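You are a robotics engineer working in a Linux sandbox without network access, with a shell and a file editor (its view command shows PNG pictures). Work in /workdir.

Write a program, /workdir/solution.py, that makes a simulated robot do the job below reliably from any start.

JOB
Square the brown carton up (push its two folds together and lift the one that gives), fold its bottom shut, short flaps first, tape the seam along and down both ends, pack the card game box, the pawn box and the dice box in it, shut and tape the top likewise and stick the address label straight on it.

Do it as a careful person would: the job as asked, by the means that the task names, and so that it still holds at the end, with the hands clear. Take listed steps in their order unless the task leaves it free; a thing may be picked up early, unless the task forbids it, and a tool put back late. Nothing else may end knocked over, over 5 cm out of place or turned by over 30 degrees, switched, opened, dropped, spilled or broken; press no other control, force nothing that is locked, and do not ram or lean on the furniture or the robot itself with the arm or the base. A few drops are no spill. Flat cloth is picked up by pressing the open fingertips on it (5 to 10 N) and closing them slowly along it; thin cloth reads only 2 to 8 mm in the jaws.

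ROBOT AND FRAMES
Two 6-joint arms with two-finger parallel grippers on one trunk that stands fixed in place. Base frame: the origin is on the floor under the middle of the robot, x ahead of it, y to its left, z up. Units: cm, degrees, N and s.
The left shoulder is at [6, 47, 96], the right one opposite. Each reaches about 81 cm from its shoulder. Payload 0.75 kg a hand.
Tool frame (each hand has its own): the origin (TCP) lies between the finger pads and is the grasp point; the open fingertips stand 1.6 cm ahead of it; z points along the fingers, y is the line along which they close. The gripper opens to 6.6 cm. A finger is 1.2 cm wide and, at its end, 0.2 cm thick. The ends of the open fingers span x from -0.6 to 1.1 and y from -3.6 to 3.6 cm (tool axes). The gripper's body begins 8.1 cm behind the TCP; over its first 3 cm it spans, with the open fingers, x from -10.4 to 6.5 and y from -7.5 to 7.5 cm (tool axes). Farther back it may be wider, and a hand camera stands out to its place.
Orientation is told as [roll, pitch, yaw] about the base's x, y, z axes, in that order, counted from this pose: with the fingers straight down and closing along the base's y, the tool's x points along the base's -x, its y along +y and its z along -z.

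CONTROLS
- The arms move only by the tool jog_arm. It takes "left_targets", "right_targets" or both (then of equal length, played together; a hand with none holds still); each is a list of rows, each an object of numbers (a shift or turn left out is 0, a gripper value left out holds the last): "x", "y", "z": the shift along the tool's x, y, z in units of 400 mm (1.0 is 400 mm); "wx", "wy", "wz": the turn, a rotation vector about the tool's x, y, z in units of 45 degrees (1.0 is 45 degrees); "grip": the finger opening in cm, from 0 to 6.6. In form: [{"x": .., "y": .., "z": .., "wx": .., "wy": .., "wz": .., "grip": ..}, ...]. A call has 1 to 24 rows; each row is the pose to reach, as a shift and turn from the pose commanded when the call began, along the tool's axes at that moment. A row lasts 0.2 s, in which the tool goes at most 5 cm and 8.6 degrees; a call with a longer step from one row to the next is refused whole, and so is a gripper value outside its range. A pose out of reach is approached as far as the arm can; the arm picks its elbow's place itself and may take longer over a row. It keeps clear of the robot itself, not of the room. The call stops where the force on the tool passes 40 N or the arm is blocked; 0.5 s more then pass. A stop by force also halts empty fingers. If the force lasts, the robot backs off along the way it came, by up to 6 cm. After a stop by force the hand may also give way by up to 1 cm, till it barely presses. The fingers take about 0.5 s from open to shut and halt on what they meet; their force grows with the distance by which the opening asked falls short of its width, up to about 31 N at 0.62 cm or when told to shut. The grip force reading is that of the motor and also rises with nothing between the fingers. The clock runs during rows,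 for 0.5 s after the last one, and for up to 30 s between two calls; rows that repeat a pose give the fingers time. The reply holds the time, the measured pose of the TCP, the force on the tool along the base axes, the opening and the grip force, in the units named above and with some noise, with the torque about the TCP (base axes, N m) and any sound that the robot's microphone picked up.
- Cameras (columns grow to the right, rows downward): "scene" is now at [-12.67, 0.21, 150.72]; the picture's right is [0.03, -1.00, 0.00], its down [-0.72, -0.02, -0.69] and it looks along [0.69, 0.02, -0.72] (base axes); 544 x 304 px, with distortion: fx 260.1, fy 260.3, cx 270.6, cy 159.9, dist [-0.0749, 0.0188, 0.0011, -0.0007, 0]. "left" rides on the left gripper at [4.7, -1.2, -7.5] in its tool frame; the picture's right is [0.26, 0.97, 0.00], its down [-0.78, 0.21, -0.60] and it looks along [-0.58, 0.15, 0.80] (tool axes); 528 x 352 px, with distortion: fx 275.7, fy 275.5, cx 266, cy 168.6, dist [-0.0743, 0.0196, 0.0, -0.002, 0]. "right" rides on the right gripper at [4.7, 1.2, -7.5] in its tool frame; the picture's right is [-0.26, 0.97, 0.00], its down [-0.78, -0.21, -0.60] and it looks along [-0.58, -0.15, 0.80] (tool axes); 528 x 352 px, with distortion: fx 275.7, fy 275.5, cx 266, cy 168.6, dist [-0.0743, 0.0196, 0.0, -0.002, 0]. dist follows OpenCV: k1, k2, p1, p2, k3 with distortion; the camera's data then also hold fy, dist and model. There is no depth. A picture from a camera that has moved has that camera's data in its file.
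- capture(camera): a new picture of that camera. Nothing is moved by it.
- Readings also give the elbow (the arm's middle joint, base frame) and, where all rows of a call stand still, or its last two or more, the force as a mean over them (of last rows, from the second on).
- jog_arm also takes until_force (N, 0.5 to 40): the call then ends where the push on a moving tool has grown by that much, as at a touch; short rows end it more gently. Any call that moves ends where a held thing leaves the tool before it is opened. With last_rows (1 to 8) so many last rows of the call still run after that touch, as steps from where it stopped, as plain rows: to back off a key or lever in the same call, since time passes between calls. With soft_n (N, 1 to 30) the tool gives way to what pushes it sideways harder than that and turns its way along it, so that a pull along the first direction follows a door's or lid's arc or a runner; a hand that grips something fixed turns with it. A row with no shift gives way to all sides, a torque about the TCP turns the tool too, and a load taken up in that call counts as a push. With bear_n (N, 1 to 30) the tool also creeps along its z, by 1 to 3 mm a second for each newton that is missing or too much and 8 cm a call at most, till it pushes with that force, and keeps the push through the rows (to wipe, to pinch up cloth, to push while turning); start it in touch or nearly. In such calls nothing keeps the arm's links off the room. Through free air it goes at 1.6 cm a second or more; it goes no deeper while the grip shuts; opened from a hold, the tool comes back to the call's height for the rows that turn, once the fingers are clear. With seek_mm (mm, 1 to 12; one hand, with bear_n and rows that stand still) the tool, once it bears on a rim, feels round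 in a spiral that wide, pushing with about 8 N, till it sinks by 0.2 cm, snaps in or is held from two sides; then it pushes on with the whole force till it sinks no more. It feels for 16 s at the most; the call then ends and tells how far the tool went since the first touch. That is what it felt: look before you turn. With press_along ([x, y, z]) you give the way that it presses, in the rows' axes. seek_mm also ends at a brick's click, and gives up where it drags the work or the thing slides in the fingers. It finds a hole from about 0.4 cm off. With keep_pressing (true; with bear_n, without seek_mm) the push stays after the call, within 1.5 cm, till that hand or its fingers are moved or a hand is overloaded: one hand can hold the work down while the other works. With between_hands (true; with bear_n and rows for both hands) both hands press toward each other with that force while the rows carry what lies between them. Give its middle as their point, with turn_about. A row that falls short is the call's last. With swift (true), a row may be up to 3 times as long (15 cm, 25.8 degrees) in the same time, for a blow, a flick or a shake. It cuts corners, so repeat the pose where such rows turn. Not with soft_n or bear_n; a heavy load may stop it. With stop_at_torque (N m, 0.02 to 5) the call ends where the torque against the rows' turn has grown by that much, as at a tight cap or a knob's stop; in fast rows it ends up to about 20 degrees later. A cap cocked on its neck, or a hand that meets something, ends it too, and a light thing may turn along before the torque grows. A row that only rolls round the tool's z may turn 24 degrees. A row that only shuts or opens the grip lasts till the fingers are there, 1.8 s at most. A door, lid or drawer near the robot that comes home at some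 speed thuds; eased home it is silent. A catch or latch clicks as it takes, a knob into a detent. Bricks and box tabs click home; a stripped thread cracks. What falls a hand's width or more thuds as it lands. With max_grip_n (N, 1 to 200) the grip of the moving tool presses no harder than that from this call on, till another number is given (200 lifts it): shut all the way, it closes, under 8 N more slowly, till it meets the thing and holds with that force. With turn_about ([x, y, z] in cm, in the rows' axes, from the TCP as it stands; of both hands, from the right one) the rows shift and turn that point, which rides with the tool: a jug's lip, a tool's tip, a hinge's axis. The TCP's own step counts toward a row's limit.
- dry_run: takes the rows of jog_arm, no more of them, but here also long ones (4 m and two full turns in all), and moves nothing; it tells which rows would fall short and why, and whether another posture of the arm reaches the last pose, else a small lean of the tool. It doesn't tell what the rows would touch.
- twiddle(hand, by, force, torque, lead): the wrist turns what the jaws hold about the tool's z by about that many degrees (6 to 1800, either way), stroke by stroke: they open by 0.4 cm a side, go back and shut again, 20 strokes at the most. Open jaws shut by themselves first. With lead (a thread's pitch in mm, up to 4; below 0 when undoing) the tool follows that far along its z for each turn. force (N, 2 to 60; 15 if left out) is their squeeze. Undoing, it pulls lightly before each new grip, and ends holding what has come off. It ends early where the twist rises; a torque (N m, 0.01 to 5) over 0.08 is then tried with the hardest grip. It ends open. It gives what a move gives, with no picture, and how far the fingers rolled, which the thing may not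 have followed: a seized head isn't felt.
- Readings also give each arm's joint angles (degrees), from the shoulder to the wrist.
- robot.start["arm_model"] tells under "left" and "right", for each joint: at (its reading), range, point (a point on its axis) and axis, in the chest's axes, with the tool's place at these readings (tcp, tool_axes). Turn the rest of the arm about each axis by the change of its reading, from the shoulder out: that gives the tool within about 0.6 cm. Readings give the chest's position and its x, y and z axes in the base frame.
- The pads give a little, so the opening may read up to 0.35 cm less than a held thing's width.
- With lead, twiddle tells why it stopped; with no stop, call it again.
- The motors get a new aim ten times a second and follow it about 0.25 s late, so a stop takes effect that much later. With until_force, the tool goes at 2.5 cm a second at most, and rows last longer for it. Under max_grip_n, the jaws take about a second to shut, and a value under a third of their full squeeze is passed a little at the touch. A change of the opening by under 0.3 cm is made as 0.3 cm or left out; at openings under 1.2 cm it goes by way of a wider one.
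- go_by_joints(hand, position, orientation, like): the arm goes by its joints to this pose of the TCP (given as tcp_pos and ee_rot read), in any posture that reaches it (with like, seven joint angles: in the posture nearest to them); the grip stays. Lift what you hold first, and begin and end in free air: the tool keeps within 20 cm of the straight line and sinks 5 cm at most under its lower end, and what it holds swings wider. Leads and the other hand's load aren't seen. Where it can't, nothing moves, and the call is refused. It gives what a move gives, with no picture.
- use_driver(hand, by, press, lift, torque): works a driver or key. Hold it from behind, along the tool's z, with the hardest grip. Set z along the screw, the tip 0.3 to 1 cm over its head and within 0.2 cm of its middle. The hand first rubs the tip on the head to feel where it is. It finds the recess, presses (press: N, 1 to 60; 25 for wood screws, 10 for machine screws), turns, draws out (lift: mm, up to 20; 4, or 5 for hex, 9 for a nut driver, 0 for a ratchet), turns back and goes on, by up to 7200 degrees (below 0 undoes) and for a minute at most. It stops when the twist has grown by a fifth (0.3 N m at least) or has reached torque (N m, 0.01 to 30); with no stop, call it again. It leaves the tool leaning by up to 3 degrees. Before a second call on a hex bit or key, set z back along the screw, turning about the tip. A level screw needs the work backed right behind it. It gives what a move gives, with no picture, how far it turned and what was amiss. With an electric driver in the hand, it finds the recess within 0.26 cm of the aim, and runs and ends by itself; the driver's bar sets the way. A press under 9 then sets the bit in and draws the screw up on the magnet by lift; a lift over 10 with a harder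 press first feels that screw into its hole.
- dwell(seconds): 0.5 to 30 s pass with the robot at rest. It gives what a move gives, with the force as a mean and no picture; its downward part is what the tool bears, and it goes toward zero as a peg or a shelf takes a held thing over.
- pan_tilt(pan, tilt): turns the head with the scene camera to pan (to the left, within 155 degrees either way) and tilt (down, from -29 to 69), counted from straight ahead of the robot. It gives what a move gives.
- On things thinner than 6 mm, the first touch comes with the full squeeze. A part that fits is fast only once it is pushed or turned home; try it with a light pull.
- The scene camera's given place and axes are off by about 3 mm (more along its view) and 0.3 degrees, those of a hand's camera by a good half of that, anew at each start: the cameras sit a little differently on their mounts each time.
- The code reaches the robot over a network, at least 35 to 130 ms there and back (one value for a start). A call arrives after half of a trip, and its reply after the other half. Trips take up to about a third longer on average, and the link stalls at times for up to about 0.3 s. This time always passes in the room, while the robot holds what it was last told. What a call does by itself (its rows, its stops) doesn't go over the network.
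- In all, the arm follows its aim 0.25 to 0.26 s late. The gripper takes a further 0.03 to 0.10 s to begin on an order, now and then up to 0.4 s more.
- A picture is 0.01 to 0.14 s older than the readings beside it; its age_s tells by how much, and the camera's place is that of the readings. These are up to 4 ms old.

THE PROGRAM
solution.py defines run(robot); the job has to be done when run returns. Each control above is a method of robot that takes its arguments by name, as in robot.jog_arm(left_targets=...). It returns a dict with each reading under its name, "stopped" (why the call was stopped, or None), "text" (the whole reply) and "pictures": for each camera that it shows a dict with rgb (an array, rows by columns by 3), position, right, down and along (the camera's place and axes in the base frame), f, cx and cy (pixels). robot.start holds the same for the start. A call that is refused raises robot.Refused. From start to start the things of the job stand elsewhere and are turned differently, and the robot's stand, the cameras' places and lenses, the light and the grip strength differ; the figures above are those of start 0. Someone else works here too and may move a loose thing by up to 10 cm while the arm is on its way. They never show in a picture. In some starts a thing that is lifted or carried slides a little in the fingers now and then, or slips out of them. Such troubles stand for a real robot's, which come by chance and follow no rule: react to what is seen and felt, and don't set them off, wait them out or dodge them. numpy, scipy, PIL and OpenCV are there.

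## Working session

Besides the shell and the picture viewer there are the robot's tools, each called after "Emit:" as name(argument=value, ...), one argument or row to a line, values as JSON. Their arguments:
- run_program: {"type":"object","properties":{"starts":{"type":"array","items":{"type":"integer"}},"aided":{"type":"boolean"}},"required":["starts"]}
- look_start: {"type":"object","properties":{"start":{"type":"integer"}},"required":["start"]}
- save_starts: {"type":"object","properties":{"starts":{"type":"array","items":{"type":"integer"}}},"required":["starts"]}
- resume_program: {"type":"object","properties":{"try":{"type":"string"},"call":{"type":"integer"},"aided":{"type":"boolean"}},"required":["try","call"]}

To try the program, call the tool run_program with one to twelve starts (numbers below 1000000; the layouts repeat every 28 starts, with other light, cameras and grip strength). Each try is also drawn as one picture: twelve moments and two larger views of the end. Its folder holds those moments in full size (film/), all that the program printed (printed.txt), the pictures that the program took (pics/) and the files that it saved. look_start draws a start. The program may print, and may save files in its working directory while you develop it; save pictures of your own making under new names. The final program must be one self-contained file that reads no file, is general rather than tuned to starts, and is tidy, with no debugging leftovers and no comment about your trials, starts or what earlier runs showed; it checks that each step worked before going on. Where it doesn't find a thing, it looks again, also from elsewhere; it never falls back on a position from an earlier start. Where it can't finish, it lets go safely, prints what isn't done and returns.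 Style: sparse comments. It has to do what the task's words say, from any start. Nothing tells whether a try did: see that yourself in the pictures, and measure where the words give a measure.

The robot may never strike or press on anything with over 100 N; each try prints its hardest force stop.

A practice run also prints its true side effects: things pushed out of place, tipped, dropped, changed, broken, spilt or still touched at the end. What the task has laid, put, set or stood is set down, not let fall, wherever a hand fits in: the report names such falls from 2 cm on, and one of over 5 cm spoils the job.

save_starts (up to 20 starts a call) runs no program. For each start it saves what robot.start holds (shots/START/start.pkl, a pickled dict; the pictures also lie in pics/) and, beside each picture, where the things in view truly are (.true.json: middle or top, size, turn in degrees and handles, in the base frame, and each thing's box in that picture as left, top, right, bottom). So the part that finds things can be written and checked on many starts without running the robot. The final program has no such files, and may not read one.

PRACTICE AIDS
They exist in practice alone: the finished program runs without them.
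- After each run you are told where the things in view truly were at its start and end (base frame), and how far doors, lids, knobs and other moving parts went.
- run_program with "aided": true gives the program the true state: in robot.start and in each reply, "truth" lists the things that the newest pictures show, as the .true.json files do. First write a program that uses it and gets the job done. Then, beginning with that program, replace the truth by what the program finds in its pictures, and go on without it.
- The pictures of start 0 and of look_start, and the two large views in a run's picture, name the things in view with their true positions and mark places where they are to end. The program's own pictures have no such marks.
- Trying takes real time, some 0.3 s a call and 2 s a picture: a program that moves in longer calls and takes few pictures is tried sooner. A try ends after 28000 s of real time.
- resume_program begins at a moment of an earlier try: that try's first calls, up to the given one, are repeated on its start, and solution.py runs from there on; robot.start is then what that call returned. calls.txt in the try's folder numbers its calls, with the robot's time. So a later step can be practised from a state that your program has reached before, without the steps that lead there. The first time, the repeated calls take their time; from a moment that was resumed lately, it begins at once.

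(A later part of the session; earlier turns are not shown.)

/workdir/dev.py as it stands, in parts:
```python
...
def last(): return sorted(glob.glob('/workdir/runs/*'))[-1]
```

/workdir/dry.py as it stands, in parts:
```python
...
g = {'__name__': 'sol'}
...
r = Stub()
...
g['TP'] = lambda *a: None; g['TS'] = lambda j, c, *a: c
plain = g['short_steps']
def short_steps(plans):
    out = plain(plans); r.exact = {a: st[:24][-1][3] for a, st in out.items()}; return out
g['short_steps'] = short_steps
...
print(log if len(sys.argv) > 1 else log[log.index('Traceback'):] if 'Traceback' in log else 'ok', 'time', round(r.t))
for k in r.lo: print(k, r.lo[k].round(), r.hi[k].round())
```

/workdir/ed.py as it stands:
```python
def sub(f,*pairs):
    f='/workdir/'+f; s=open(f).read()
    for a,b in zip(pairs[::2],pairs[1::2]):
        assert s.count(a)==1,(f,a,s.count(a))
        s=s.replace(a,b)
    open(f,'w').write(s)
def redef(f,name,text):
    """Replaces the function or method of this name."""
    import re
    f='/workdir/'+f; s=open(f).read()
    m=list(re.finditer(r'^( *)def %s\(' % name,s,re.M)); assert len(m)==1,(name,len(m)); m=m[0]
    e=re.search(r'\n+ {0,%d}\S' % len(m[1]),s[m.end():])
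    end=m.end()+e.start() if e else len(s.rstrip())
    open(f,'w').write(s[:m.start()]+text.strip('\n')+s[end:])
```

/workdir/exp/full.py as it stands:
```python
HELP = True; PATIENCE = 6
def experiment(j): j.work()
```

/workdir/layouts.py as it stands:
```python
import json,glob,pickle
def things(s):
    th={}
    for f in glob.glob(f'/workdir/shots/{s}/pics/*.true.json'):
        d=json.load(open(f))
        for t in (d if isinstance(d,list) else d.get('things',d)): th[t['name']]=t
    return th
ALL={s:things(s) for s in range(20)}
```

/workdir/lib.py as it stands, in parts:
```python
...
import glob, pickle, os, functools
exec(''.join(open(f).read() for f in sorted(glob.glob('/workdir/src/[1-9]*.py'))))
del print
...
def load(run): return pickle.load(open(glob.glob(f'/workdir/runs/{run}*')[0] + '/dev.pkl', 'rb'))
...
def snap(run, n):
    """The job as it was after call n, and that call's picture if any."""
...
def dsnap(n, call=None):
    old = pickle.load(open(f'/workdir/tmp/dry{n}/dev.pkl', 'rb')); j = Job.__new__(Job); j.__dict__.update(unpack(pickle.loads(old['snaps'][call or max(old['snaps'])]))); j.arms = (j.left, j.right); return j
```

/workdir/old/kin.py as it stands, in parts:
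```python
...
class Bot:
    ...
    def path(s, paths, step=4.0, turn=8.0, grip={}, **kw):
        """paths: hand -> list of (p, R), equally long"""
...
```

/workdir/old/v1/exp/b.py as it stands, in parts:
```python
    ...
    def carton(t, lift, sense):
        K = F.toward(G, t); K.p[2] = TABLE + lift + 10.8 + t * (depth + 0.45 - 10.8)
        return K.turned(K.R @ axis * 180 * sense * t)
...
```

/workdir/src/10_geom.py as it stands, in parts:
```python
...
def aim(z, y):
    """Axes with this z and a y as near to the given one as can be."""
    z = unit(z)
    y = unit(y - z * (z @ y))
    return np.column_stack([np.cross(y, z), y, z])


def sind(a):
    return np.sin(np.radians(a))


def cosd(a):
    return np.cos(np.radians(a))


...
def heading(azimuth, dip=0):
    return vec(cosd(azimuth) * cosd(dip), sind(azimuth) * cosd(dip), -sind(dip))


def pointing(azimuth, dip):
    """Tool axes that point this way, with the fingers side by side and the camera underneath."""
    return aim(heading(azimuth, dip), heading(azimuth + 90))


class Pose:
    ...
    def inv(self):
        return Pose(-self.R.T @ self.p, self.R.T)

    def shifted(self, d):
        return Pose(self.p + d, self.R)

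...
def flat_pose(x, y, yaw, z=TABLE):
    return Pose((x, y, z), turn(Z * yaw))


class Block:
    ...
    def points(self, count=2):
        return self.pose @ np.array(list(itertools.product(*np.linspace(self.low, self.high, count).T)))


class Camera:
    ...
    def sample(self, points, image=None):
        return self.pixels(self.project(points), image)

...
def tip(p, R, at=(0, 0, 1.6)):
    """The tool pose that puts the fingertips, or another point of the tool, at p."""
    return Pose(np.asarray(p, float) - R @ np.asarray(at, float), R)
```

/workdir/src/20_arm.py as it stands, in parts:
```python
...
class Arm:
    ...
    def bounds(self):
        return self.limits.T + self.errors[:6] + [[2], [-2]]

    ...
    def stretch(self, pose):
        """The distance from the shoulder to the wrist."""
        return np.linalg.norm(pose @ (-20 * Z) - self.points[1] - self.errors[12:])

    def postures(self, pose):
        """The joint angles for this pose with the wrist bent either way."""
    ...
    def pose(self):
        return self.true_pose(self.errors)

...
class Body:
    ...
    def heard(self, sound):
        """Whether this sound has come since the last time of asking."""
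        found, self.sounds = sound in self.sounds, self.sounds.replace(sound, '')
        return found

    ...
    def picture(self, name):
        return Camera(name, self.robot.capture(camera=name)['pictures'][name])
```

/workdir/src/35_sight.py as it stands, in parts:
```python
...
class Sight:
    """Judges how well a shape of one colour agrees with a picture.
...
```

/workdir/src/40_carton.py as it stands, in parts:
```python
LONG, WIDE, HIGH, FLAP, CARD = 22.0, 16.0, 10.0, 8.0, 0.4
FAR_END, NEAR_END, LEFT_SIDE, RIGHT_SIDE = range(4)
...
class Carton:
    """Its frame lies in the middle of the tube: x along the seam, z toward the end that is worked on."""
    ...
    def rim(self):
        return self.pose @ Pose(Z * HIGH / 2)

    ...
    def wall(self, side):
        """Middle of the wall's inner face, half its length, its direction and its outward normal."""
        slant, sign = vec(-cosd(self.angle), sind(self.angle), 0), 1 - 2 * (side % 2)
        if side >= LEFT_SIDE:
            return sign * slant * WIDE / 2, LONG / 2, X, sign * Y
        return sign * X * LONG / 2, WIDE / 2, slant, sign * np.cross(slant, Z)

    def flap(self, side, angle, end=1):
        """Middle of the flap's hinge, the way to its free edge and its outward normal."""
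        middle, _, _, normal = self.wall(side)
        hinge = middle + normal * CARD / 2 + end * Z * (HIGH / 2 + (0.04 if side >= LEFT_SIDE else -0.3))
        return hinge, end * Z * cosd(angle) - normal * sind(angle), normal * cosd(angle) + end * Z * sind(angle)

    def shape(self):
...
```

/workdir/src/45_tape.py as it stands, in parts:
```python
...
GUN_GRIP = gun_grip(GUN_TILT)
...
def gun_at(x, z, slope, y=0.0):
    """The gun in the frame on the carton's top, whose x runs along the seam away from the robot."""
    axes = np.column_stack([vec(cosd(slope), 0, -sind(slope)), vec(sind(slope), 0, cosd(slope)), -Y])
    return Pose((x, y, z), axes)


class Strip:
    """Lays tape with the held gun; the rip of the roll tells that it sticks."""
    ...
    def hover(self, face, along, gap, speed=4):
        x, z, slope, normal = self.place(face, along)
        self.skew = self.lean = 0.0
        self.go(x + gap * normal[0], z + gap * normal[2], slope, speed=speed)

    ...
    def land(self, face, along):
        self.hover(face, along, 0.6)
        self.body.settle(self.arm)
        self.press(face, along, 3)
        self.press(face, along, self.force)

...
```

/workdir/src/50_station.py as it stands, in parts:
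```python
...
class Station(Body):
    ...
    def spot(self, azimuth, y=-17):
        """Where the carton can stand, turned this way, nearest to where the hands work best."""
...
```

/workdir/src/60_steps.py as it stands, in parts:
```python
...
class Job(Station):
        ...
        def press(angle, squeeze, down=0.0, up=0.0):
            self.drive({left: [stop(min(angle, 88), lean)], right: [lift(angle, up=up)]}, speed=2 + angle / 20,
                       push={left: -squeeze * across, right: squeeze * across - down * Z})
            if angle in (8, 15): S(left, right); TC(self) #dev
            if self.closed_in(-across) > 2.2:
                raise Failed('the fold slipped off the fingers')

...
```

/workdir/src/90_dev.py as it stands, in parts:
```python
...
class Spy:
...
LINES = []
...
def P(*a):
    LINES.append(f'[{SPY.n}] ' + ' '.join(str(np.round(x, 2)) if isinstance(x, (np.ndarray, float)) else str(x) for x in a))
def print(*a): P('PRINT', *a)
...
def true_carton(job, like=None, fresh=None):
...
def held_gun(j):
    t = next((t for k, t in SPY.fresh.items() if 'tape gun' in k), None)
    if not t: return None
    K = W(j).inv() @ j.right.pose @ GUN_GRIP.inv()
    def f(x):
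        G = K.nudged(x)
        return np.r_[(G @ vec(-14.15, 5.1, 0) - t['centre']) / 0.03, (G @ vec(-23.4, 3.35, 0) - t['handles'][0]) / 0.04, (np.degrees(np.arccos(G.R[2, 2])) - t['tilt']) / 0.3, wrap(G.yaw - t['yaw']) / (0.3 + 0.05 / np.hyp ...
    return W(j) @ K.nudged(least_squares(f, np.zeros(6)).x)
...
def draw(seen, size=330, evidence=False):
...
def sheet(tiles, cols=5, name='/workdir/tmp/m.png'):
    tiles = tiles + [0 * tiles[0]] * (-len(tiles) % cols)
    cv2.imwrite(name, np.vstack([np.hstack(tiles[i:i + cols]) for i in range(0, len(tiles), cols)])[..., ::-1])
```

```bash
cd /workdir && cat > pic <<'E'
#!/usr/bin/env python3
"""pic cols scale run:call ..."""
import sys; sys.path.insert(0, '/workdir')
from lib import *
cols, k = int(sys.argv[1]), float(sys.argv[2]); tiles = []
for a in sys.argv[3:]:
    if ':' in a: run, a = a.split(':')
    pics = load(run)['pics']; n = min(pics, key=lambda m: abs(m - int(a) - 0.1)); c, p = pics[n]; im = np.zeros((352, 544, 3), np.uint8); r = np.asarray(p['rgb'], np.uint8); im[:r.shape[0], :r.shape[1]] = r
    im = cv2.resize(im, None, fx=k, fy=k, interpolation=cv2.INTER_CUBIC if k > 1 else cv2.INTER_AREA); cv2.putText(im, f'{run} {n} {c}', (3, 14), 0, 0.5, (255, 255, 0), 1); tiles.append(im)
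sheet(tiles, cols)
E
chmod +x pic; ./pic 3 1 065_start6:133 134 295 065_start1:133 134 119
```

```text
(no output)
```

View /workdir/tmp/m.png

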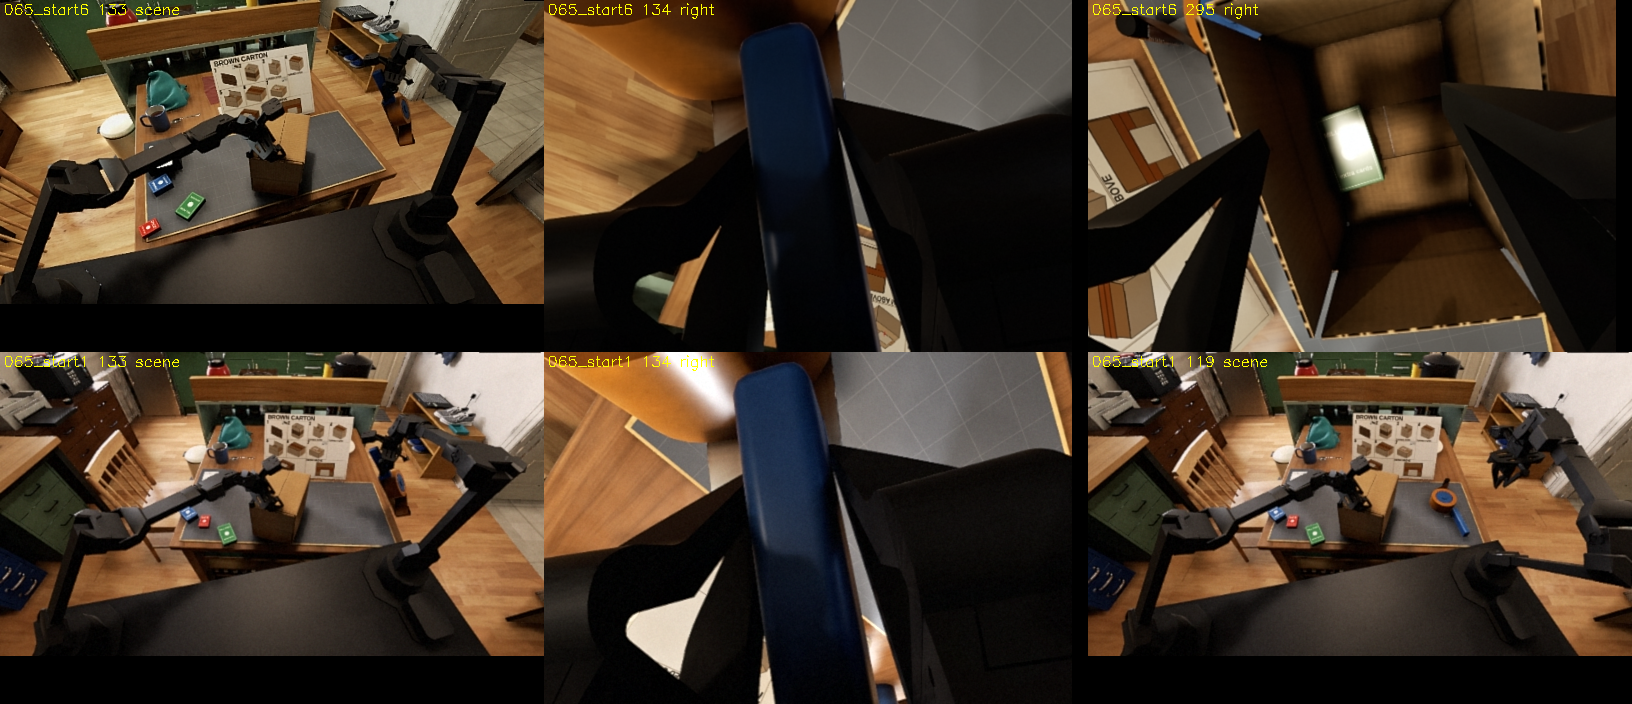

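```bash
cd /workdir && cat > exp/t.py <<'E'
def experiment(j):
    s = Strip(j, j.carton.rim, {}); C = true_carton(j, j.carton, SPY.seen) if SPY.start else j.carton; out = []
    go = s.go
    def logged(*a, **k):
        go(*a, **k); LINES.pop(); G = held_gun(j)
        if G: p = C.rim.inv() @ G.p; out.append(f"{'' if len(a) > 3 else 'h'}({p[0]:.1f},{p[1]:.1f},{p[2]:.1f}){SPY.last.get('heard', '').upper()}")
    s.go = logged
    def say(t): P(t, *out); out.clear()
    s.aside = -1.1
    s.land('far', -5.6)
    for z in np.arange(-5.1, -1.0, 0.5): s.press('far', z, 5)
    say('up')
    s.hover('far', -1.4, 1.2); s.go(13.8, 2.8, 90); s.hover('top', 8.6, 1.3); j.picture('left'); j.picture('scene')
    j.heard('rip')
    for a in (1.6, 1.1, 0.6, 0.1, -0.4):
        s.aside = a; s.land('top', 9.5); s.press('top', 9.5, 5.5)
        if j.heard('rip'): break
        s.hover('top', 9.5, 1.0)
    say('lateral')
    for x in np.arange(9, 4, -0.6): s.press('top', x, 5.5)
    say('roll')
    s.hover('top', 4.2, 1.0); s.aside = -1.1; s.land('top', 4.2)
    for x in np.arange(3.6, 0, -0.6): s.press('top', x, 5)
    say('centre')
    s.hover('top', 0.5, 1.0); s.hover('top', 5, 1.0); s.hover('top', 9, 2.0); j.picture('left'); j.picture('scene')
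    s.go(13.8, 2.8, 90); s.hover('far', -1.4, 1.5); s.hover('far', -4.5, 1.5); j.picture('left'); j.picture('scene')
    s.land('far', -4.5); s.press('far', -2.4, 5); s.press('far', -1.4, 5)
    say('again')
    s.hover('far', -1.4, 1.2); s.go(13.8, 2.8, 90); s.hover('top', 8.6, 1.3); s.land('top', 8.6); s.press('top', 5.8, 5)
    say('top again'); j.picture('left'); j.picture('scene')
E
./mk exp/t.py 065_start6 136
```

```text
NEAR 137 right carton 1.0 gun logged go move
NEAR 138 right carton 0.4 gun logged go move
NEAR 173 arms 2.1 d405 gun logged go move
NEAR 174 arms 1.5 d405 gun logged go move
NEAR 175 arms 0.9 d405 gun logged go move
ok time 68
right [  8. -10.  35.  17.  51. -59.] [ 34.  34.  94.  43.  88. -43.]
```

Emit:
resume_program(
  try="065_start6",
  call=136,
  aided=true,
)

```text
start 6: the program ran to its end; ended at 353 s after 87 calls; force stops 0; side effects: swap carton back bottom is still touched; swap carton front bottom is still touched; swap gun is still touched; picture: runs/066_start6/film.png
truly, at the start (base frame, cm): brown carton middle [44.6, -4.2, 76.1], turned -83.0 degrees; card game box middle [32.9, 15.3, 77.0], turned 49.0 degrees; brown carton inside top [40.2, -4.7, 84.2], turned -83.0 degrees; pawn box middle [43.5, 25.5, 77.4], turned 27.0 degrees; dice box middle [27.5, 28.3, 76.9], turned -156.0 degrees; address label middle [52.3, 24.4, 83.4], turned -83.0 degrees; label feeder middle [54.9, 24.7, 79.6], turned -83.0 degrees; brown carton left bottom flap middle [35.6, -2.2, 76.7], turned to 0.0 degrees (shut 90.0, open 0.0); brown carton front bottom flap middle [35.6, -5.3, 76.1], turned to 0.0 degrees (shut 90.0, open 0.0); brown carton back bottom flap middle [37.4, -21.1, 77.0], turned to 0.0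 degrees (shut 90.0, open 0.0); brown carton left wall middle [44.3, -1.2, 76.7], turned to 2.0 degrees (shut 90.0, open 0.0); packing board middle [47.6, -11.9, 75.4], turned -83.0 degrees; brown carton back wall middle [46.5, -20.1, 77.0], turned to 178.0 degrees (shut 90.0, open 0.0); brown carton left top flap middle [53.0, -0.2, 76.7], turned to 0.0 degrees (shut 90.0, open 0.0); brown carton front top flap middle [53.7, -3.1, 76.1], turned to 0.0 degrees (shut 90.0, open 0.0); brown carton back top flap middle [55.6, -19.0, 77.0], turned to 0.0 degrees (shut 90.0, open 0.0)
truly, at the end (base frame, cm): card game box middle [32.9, 15.3, 77.0], turned 49.0 degrees; brown carton inside top [42.6, -17.6, 93.5], turned 155.0 degrees; pawn box middle [43.5, 25.5, 77.4], turned 27.0 degrees; dice box middle [27.5, 28.3, 76.9], turned -156.0 degrees; address label middle [52.4, 24.4, 83.4], turned -83.0 degrees; brown carton right bottom flap middle [36.4, -14.6, 93.2], turned to 96.8 degrees (shut 90.0, open 0.0); brown carton right wall middle [32.7, -13.1, 89.0], turned to 92.0 degrees (shut 90.0, open 0.0); brown carton front bottom flap middle [44.3, -13.9, 94.1], turned to 90.5 degrees (shut 90.0, open 0.0); brown carton back bottom flap middle [41.4, -21.6, 94.1], turned to 90.4 degrees (shut 90.0, open 0.0); blue tape gun middle [49.4, -21.9, 110.5], turned -2.0 degrees; brown carton back wall middle [39.7, -25.3, 89.0], turned to 88.0 degrees (shut 90.0, open 0.0); brown carton right top flap middle [32.7, -13.1, 80.3], turned to 0.1 degrees (shut 90.0, open 0.0); brown carton back top flap middle [39.7, -25.3, 79.9], turned to -0.1 degrees (shut 90.0, open 0.0); packing board middle [47.6, -11.9, 75.4], turned -83.0 degrees; carton leaflet middle [79.2, -19.7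, 88.3], turned -82.0 degrees
truly, parts that move: brown carton left bottom flap turns from 90 (shut) to 0 (open) degrees: 0 at the start, 0 to 156.7 on the way, 94.8 at the end; brown carton front bottom flap turns from 90 (shut) to 0 (open) degrees: 0 at the start, 0 to 90.5 on the way, 90.5 at the end; brown carton back bottom flap turns from 90 (shut) to 0 (open) degrees: 0 at the start, -2.3 to 90.4 on the way, 90.4 at the end; brown carton left wall turns from 90 (shut) to 0 (open) degrees: 2 at the start, 2 to 135 on the way, 92 at the end; brown carton back wall turns from 90 (shut) to 0 (open) degrees: 178 at the start, 45 to 178 on the way, 88 at the end; brown carton left top flap turns from 90 (shut) to 0 (open) degrees: 0 at the start, 0 to 0 on the way, -0 at the end; brown carton front top flap turns from 90 (shut) to 0 (open) degrees: 0 at the start, -1.4 to 2.7 on the way, 0.3 at the end; brown carton back top flap turns from 90 (shut) to 0 (open) degrees: 0 at the start, -2 to 1.8 on the way, -0.1 at the end
```

```bash
cd /workdir; ./lg 066_start6; python3 - <<'E'
import sys; sys.path.insert(0,'/workdir')
from lib import *
print({n:c for n,(c,p) in load('066')['pics'].items()})
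E
```

```text
runs/066_start6
[149] up h(12.7,-0.3,-5.6) (12.4,0.0,-5.4) (12.4,0.1,-5.4) (12.4,0.3,-4.7)RIP (12.5,0.0,-4.5) (12.5,-0.3,-3.9) (12.5,0.0,-3.5)RIP (12.5,-0.0,-3.0) (12.5,0.1,-2.4) (12.4,0.1,-2.0) (12.4,0.1,-1.5)RIP (12.5,0.2,-1.0)
[179] lateral h(13.7,0.3,-1.3) h(13.9,0.1,3.0) h(8.3,0.3,3.0) h(9.3,3.0,2.2) (9.3,2.9,1.6) (9.4,2.9,1.5) (9.5,2.9,1.6) h(9.1,2.6,2.5) h(9.3,2.4,2.2) (9.4,2.1,1.6) (9.3,2.1,1.6) (9.3,2.1,1.6) h(9.5,2.0,2.7) h(9.3,1.6,2.1) (9.5,1.5,1.5) (9.5,1.5,1.5) (9.6,1.6,1.6) h(9.5,1.6,2.6) h(9.2,1.1,2.1) (9.2,1.0,1.5) (9.2,1.0,1.5) (9.2,1.0,1.5) h(9.4,1.4,2.2) h(9.3,0.8,1.6) (9.2,0.7,1.6)RIP (9.2,0.1,1.6) (9.1,0.6,1.5)
[188] roll (8.7,0.8,1.5) (8.3,0.8,1.6)RIP (7.9,0.9,1.5) (7.1,1.0,1.5) (6.6,1.0,1.5)RIP (5.9,0.9,1.5) (5.1,0.9,1.5) (4.6,0.9,1.5)RIP (4.5,1.1,1.6)
[198] centre h(4.0,1.1,2.8) h(3.8,0.4,2.1) (3.7,0.3,1.5) (3.9,0.3,1.5) (3.4,-0.2,1.6) (2.7,0.0,1.5)RIP (2.4,0.2,1.5) (1.6,0.2,1.5) (0.9,0.1,1.6)RIP (0.4,0.1,1.5)
[204] SOUND heard: snap
[214] again h(0.0,0.3,2.7) h(4.9,0.3,2.6) h(8.6,0.1,3.8) h(13.6,0.1,2.7)SNAP h(13.9,-0.0,-1.4) h(13.9,-0.0,-4.5) h(12.6,0.5,-4.4) (12.4,0.3,-4.4) (12.4,0.4,-4.5)RIP (12.4,0.5,-2.4)RIP (12.4,0.7,-1.6)RIP
[221] top again h(14.3,-0.0,-1.6) h(13.9,-0.1,2.5) h(8.8,0.2,2.6) h(8.7,0.6,2.0) (8.6,0.5,1.6)RIP (8.3,0.1,1.6) (6.1,0.1,1.6)RIP
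[223] real time 208.85
{153: 'left', 154: 'scene', 202: 'left', 203: 'scene', 207: 'left', 208: 'scene', 222: 'left', 223: 'scene'}
```

```bash
cd /workdir && ./pic 3 1 066:153 202 207 222 203 208
```

```text
(no output)
```

View /workdir/tmp/m.png

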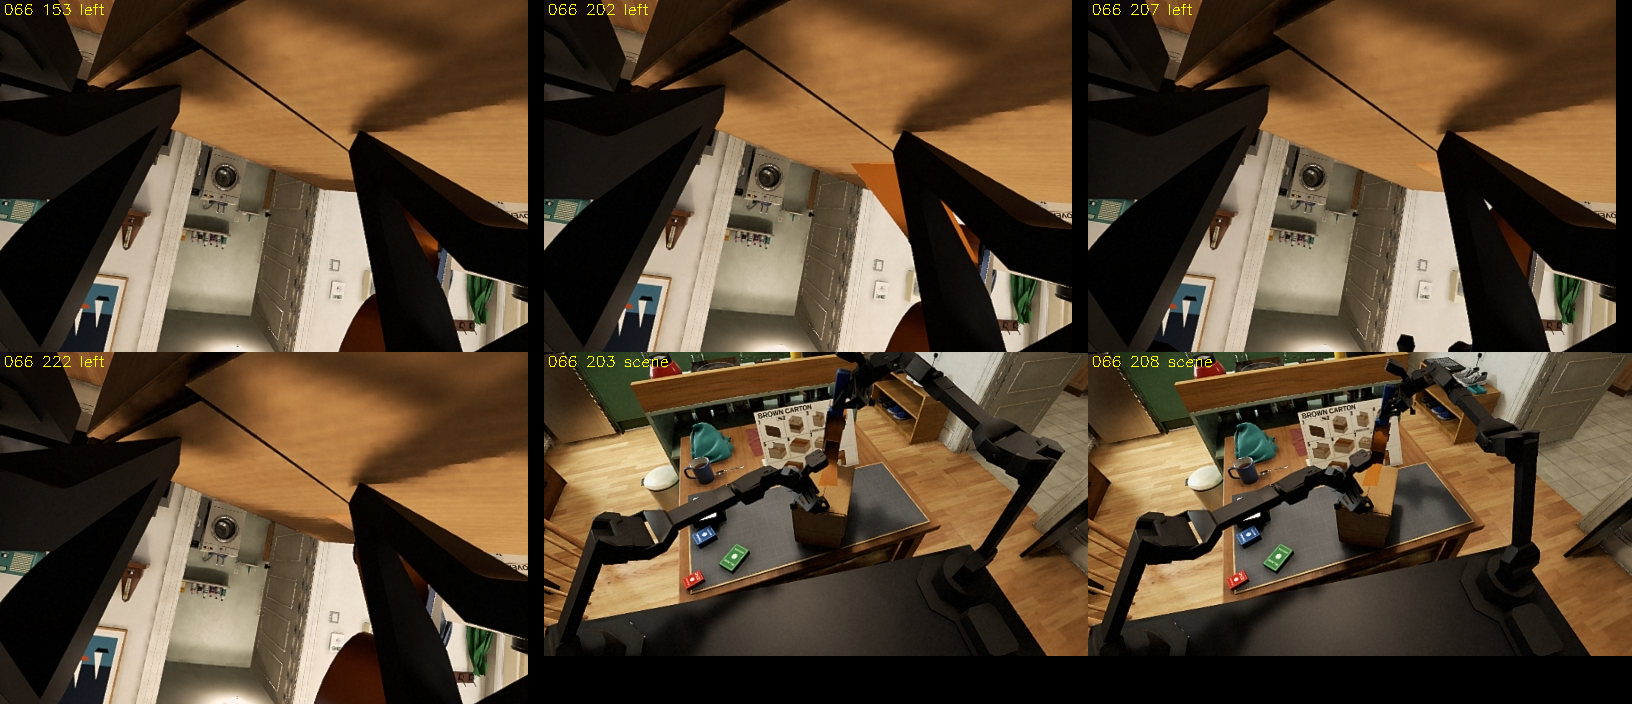

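```bash
cd /workdir && ls runs/065_start1/film/ | tr '\n' ' '; cat > tmp/g.py <<'E'
import sys; sys.path.insert(0,'/workdir')
from lib import *
tiles=[]
for run,n in (('065_start1',226),('065_start6',210),('065_start6',229),('065_start6',231),('065_start6',243),('065_start6',312),('065_start6',315),('065_start6',342),('066',154),('066',203)):
    j,cam=snap(run,n); sg=Sight(cam,np.zeros(cam.image.shape[:2],np.float32),np.zeros(cam.image.shape[:2],bool)); f,w=j.carton.shape(); tiles.append(draw((n,sg,(f,w*0))))
sheet(tiles)
E
python3 tmp/g.py
```

```text
00_0s.png 01_28s.png 02_50s.png 03_84s.png 04_117s.png 05_147s.png 06_198s.png 07_233s.png 08_309s.png 09_356s.png 10_375s.png 11_389s.png 
```

View /workdir/tmp/m.png

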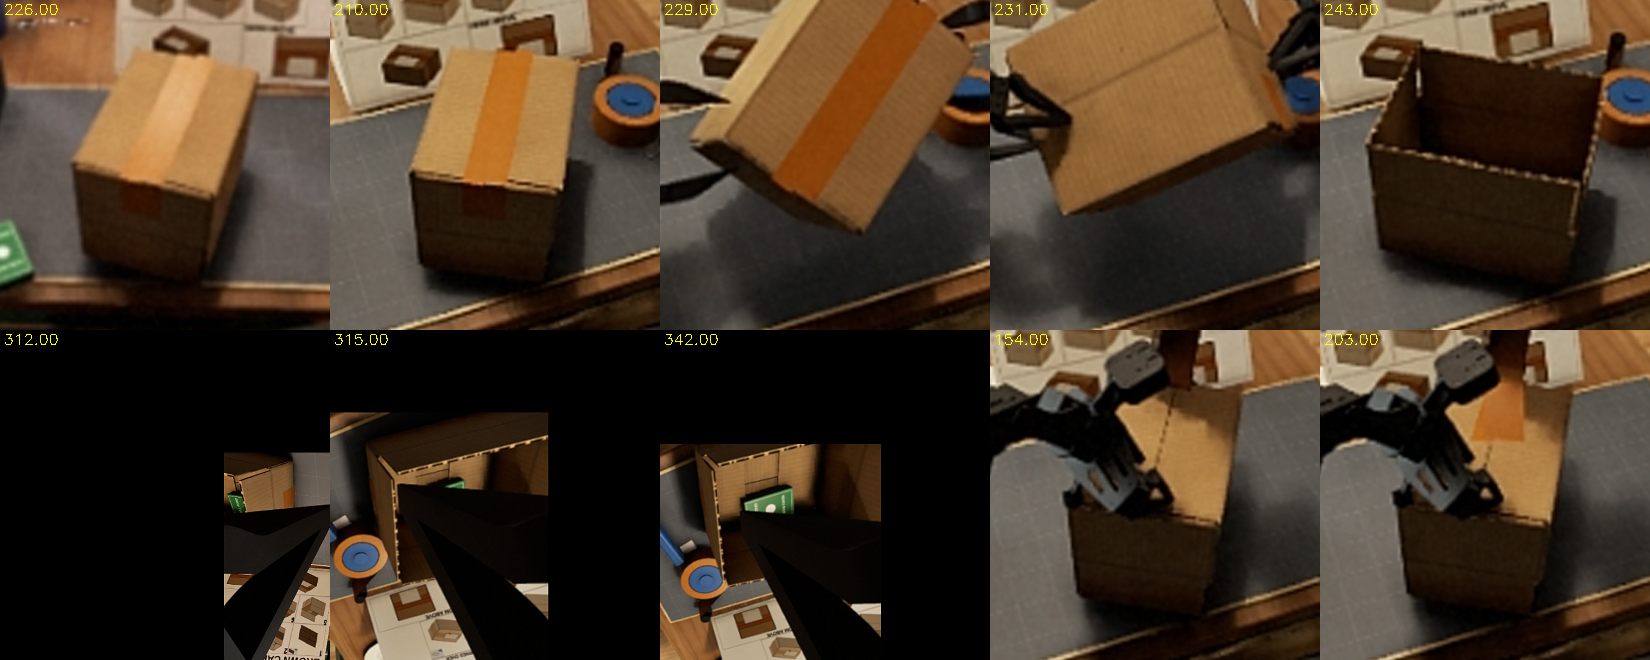

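```bash
cd /workdir && cat > tmp/g.py <<'E'
import sys; sys.path.insert(0,'/workdir')
from lib import *
tiles=[]
for run,n in (('065_start6',310),('065_start6',312),('065_start6',339)):
    j,cam=snap(run,n); a,b=np.meshgrid(np.linspace(9,-9,400),np.linspace(10,-8,400))
    im=np.nan_to_num(cam.sample(j.carton.pose@np.stack([0*a-11.4,a,b],-1))).astype(np.uint8).copy()
    for z in range(-5,6): cv2.line(im,(0,int((10-z)/18*400)),(15,int((10-z)/18*400)),(255,255,0))
    tiles.append(im)
sheet(tiles,3)
E
python3 tmp/g.py
```

```text
(no output)
```

View /workdir/tmp/m.png

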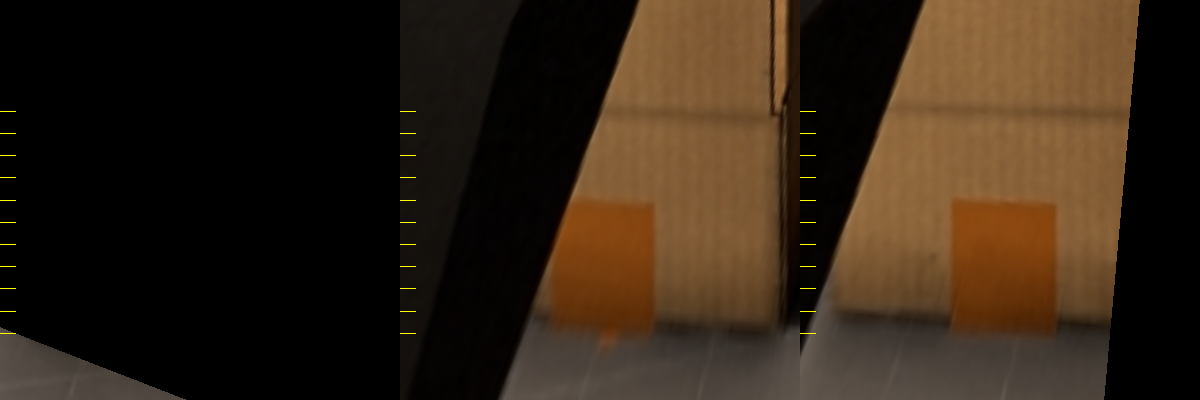

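```bash
cd /workdir
cat > tmp/g.py <<'E'
import sys; sys.path.insert(0,'/workdir')
from lib import *
self,_=snap('065_start5',103); gap=2.8; print(self.left.points[1], self.left.errors.round(1))
def hand(arm, angle, off=0.0, up=0.0):
    out = CARD / 2 + off
    x = -1.5 - arm.side * np.interp(angle, (35, 70), (0, 2))
    y, z = arm.side * (8.2 - 6 * sind(angle) + out * cosd(angle)), 6 * cosd(angle) + out * sind(angle) + up
    if arm is self.left: return self.carton.rim @ tip((x, y, z), aim(heading(-50, 45), Y), (0.5, gap / 2, 1.6))
    return self.carton.rim @ tip((x, y, z), aim(heading(90, 48), Y), (0, -gap / 2, 1.6))
for arm in self.arms:
  for a in ((0,2,4),(0,),(35,),(70,),(90,)): p=hand(arm,*a); print(arm.name,a,round(arm.stretch(p),1),*[q.round() for q in arm.postures(p)])
self,_=snap('065_start1',193); a=self.left; print(a.stretch(a.goal),a.stretch(a.goal.shifted(4*Z)),a.goal_joints.round())
for n in (117,172,173,174): a=snap('065_start1',n)[0].left; print(n,a.stretch(a.goal),a.goal_joints.round())
self,_=snap('065_start2',53); carton=self.carton
def gap(angle): return np.interp(angle, (45, 75), (2.6, 1.3))
def hand(arm, angle, off=0.0, up=0.0, st=73):
    side, squared = NEAR_END if arm is self.left else FAR_END, np.interp(angle, (0, 30), (carton.angle, 90))
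    hinge, along, normal = Carton(Pose(), squared).flap(side, angle)
    _, _, slant, outward = Carton(Pose(), squared).wall(side)
    dip = min(np.interp(angle, (0, 20, 35, 50, 70, 90, 130), (55, 70, 73, 67, 57, 55, 63)), st)
    touch = hinge + along * np.interp(angle, (45, 90), (6.0, 5.2)) + normal * (CARD / 2 + off) + up * Z
    axes = aim(-outward * cosd(dip) - Z * sind(dip), arm.side * Z)
    return carton.pose @ tip(touch, axes, (0, -arm.side * gap(angle) / 2, 1.6))
for a in ((0,3,3),(0,),(20,),(35,),(60,),(90,),(118,)): p=hand(self.right,*a); print(a,round(self.right.stretch(p),1),*[q.round() for q in self.right.postures(p)])
E
python3 tmp/g.py
```

```text
[ 6.01 47.01 95.98] [-0.5 -0.1 -0.1  1.6 -0.5  0.4 -0.1 -0.  -0.   0.  -0.  -0.1 -0.3  1.  -0. ]
left (0, 2, 4) 61.2
left (0,) 60.3 [50. 54. 22. 23. 65.  8.] [  50.   54.   22. -157.  -65. -172.]
left (35,) 61.2
left (70,) 59.6 [56. 53. 32. 20. 55. 11.] [  56.   53.   32. -160.  -55. -169.]
left (90,) 59.2 [56. 53. 35. 21. 51. 10.] [  56.   53.   35. -159.  -51. -171.]
right (0, 2, 4) 35.7 [ 20. -19. 119.  34.  51.  35.] [  20.  -19.  119. -146.  -51. -145.]
right (0,) 34.3 [ 23. -14. 122.  37.  42.  31.] [  23.  -14.  122. -143.  -42. -149.]
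right (35,) 36.0 [ 27.  -8. 118.  36.  38.  34.] [  27.   -8.  118. -144.  -38. -146.]
right (70,) 37.2 [ 26.  -0. 115.  41.  35.  28.] [  26.   -0.  115. -139.  -35. -152.]
right (90,) 36.6 [ 27.   2. 117.  44.  32.  24.] [  27.    2.  117. -136.  -32. -156.]
60.55484725579858 61.465537266007104 [ 46.  67.  11.  38.  65. -51.]
117 57.39509064761741 [ 58.  46.  48.  19.  43. -27.]
172 57.39509064761741 [ 58.  46.  48.  19.  43. -27.]
173 60.97910214808022 [ 46.  68.   4.  37.  70. -47.]
174 60.55484725579858 [ 46.  67.  11.  38.  65. -51.]
(0, 3, 3) 57.7 [ 10.  35.  47.  35. 106. 170.]
(0,) 55.7 [ 13.  33.  57.  34.  98. 168.] [  13.   33.   57. -146.  -98.  -12.]
(20,) 55.6 [ 21.  30.  58.  20.  94. 174.] [  21.   30.   58. -160.  -94.   -6.]
(35,) 55.2 [ 24.  29.  60.  17.  92. 175.] [  24.   29.   60. -163.  -92.   -5.]
(60,) 54.1 [ 21.  30.  65.  28.  89. 170.] [  21.   30.   65. -152.  -89.  -10.]
(90,) 53.0 [ 19.  33.  69.  34.  86. 164.] [  19.   32.   69. -146.  -86.  -16.]
(118,) 52.3 [ 20.  33.  72.  29.  82. 165.] [  20.   33.   72. -151.  -82.  -15.]
```

```bash
cd /workdir && python3 - <<'E'
from ed import *
sub('dry.py',"""    out = plain(plans); r.exact""","""    where = [f.name for f in __import__('traceback').extract_stack() if f.name in STEPS][-1:]
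    for a, st in plans.items():
        for s_ in st:
            m = np.minimum(s_[3] - a.bounds[0], a.bounds[1] - s_[3]); m[2] = 99; e = MARG.setdefault((*where, a.name), [0, (99, 0), 99]); e[:] = max(e[0], a.stretch(s_[0])), min(e[1], (m.min(), m.argmin())), min(e[2], abs(s_[3][4]))
    out = plain(plans); r.exact""",
"plain = g['short_steps']","plain = g['short_steps']; MARG = {}; STEPS = set(vars(g['Job'])) - {'hold', 'put'} | {'make_way', 'contents', 'lookout', 'leave'}",
"for k in r.lo: print","pickle.dump(MARG, open('marg.pkl', 'wb'))\nfor k in r.lo: print")
sub('src/60_steps.py',"""            axes = aim(-outward * cosd(dip) - Z * sind(dip), arm.side * Z)
            return carton.pose @ tip(touch, axes, (0, -arm.side * gap(angle) / 2, 1.6))""",
"""            return carton.pose @ tip(touch, aim(-outward * cosd(dip) - Z * sind(dip), Z), (0, -gap(angle) / 2, 1.6))""")
E
cat > marg <<'E'
#!/usr/bin/env python3
import pickle, sys
ns = sys.argv[1:] or range(20); all = {}
for n in ns:
    for k, v in pickle.load(open(f'/workdir/tmp/dry{n}/marg.pkl', 'rb')).items(): all.setdefault(k, []).append((v, n))
for k, vs in all.items():
    a, b, c = max((v[0], n) for v, n in vs), min((v[1], n) for v, n in vs), min((v[2], n) for v, n in vs)
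    if a[0] > 54 or b[0][0] < 12 or c[0] < 12: print(*k, f'stretch {a[0]:.1f} ({a[1]}) joint{b[0][1]} {b[0][0]:.0f} ({b[1]}) wrist {c[0]:.0f} ({c[1]})')
E
chmod +x marg; ./mk exp/full.py; ./dryall | grep -v "^==\|gun lay_tape\|return_gun\|flip carry"; ./marg
```

```text
32 left pawn box 1.1 cam insist square_up press
square_up right stretch 57.4 (2) joint1 21 (2) wrist 35 (11)
square_up left stretch 58.2 (18) joint1 4 (18) wrist 17 (5)
stand_up right stretch 56.8 (16) joint4 7 (3) wrist 54 (2)
fold_short_flaps right stretch 57.0 (2) joint4 26 (2) wrist 69 (14)
fold_short_flaps left stretch 60.0 (18) joint1 16 (9) wrist 35 (2)
crease right stretch 58.8 (2) joint4 27 (5) wrist 43 (14)
fold_long_flaps left stretch 60.8 (2) joint1 10 (2) wrist 29 (4)
take_gun right stretch 55.4 (2) joint5 0 (12) wrist 34 (1)
lay_tape right stretch 59.2 (2) joint1 34 (2) wrist 31 (14)
make_way left stretch 60.3 (2) joint1 7 (2) wrist 29 (4)
seal left stretch 60.8 (2) joint1 4 (2) wrist 39 (4)
return_gun right stretch 55.4 (2) joint5 0 (12) wrist 34 (1)
seal right stretch 51.7 (2) joint5 8 (19) wrist 54 (13)
flip right stretch 52.5 (2) joint4 9 (11) wrist 68 (2)
lookout left stretch 58.0 (5) joint5 9 (4) wrist 30 (6)
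pick left stretch 59.5 (3) joint5 5 (6) wrist 30 (6)
relay left stretch 57.3 (3) joint1 14 (6) wrist 23 (12)
lookout right stretch 60.3 (11) joint1 10 (11) wrist 38 (14)
pick right stretch 60.3 (8) joint1 1 (8) wrist 40 (14)
pack right stretch 55.4 (12) joint4 16 (12) wrist 10 (4)
contents right stretch 57.6 (2) joint4 15 (2) wrist 66 (4)
stick_label left stretch 55.1 (7) joint5 0 (18) wrist 18 (12)
stick_label right stretch 57.4 (2) joint1 23 (2) wrist 70 (14)
relay right stretch 55.5 (14) joint1 20 (14) wrist 20 (14)
```

```bash
cd /workdir && cat > tmp/g.py <<'E'
import sys; sys.path.insert(0,'/workdir')
from lib import *
j=dsnap(2); r=j.right; l=j.left
for x,y,az,z in ((43,-17,-30,94),(45,-17,-30,94),(43,-14,-30,94),(45,-14,-30,94),(45,-14,-22,94),(41,-14,-30,94),(43,-14,-30,86.4)):
    top=flat_pose(x,y,az,z)
    ps=[gun_at(16,-3,90,-14),gun_at(15,-4.5,95),gun_at(13.8,-1.2,95),gun_at(13.8,2.8,90),gun_at(8.6,2.8,79),gun_at(-9.5,1.5,66),gun_at(-13.8,3.2,26),gun_at(-12.6,-4,24),gun_at(-18,12,45)]
    print(x,y,az,z,[round(r.stretch(top@p@GUN_GRIP),1).item() for p in ps], round(l.stretch(top @ tip((0, 6.4, 2.2), pointing(-60, 38), (0.55, 0, 1.6))),1))
for n in range(20):
    j=dsnap(n,30); print(n,j.spot(-60,-14).p[:2],j.spot(-30,-14).p[:2],j.spot(-90,-26).p[:2],end='; ')
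E
python3 tmp/g.py
```

```text
43 -17 -30 94 [49.3, 56.0, 56.8, 57.5, 51.4, 44.3, 44.3, 41.1, 52.5] 59.6
45 -17 -30 94 [50.9, 57.7, 58.5, 59.1, 52.8, 44.9, 44.0, 40.8, 52.4] 61.0
43 -14 -30 94 [49.2, 56.5, 57.3, 58.1, 52.4, 46.2, 47.0, 43.9, 54.7] 57.6
45 -14 -30 94 [50.8, 58.2, 59.0, 59.6, 53.8, 46.8, 46.7, 43.7, 54.6] 59.0
45 -14 -22 94 [54.7, 61.2, 61.8, 62.1, 55.1, 44.8, 41.3, 38.0, 50.5] 56.6
41 -14 -30 94 [47.5, 54.7, 55.7, 56.5, 51.1, 45.7, 47.3, 44.3, 54.9] 56.2
43 -14 -30 86.4 [45.1, 53.3, 53.7, 53.9, 47.7, 41.4, 44.5, 42.7, 50.0] 56.2
0 [ 43. -14.] [ 43. -14.] [ 43. -26.]; 1 [ 43. -14.] [ 43. -14.] [ 43. -26.]; 2 [ 44. -12.] [ 44. -12.] [ 46. -18.]; 3 [ 43. -15.] [ 43. -14.] [ 43. -26.]; 4 [ 43. -14.] [ 43. -14.] [ 39. -20.]; 5 [ 43. -14.] [ 43. -14.] [ 43. -26.]; 6 [ 43. -14.] [ 43. -14.] [ 43. -25.]; 7 [ 43. -14.] [ 43. -14.] [ 43. -26.]; 8 [ 43. -14.] [ 43. -14.] [ 43. -26.]; 9 [ 43. -16.] [ 43. -14.] [ 43. -26.]; 10 [ 43. -14.] [ 43. -14.] [ 43. -26.]; 11 [ 41. -18.] [ 43. -15.] [ 43. -26.]; 12 [ 43. -14.] [ 43. -14.] [ 43. -20.]; 13 [ 43. -14.] [ 43. -14.] [ 43. -25.]; 14 [ 43. -15.] [ 42. -16.] [ 43. -26.]; 15 [ 43. -14.] [ 43. -14.] [ 43. -22.]; 16 [ 43. -14.] [ 43. -14.] [ 43. -24.]; 17 [ 43. -14.] [ 43. -14.] [ 43. -26.]; 18 [ 43. -17.] [ 43. -14.] [ 43. -26.]; 19 [ 43. -14.] [ 43. -14.] [ 42. -21.]; 
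```

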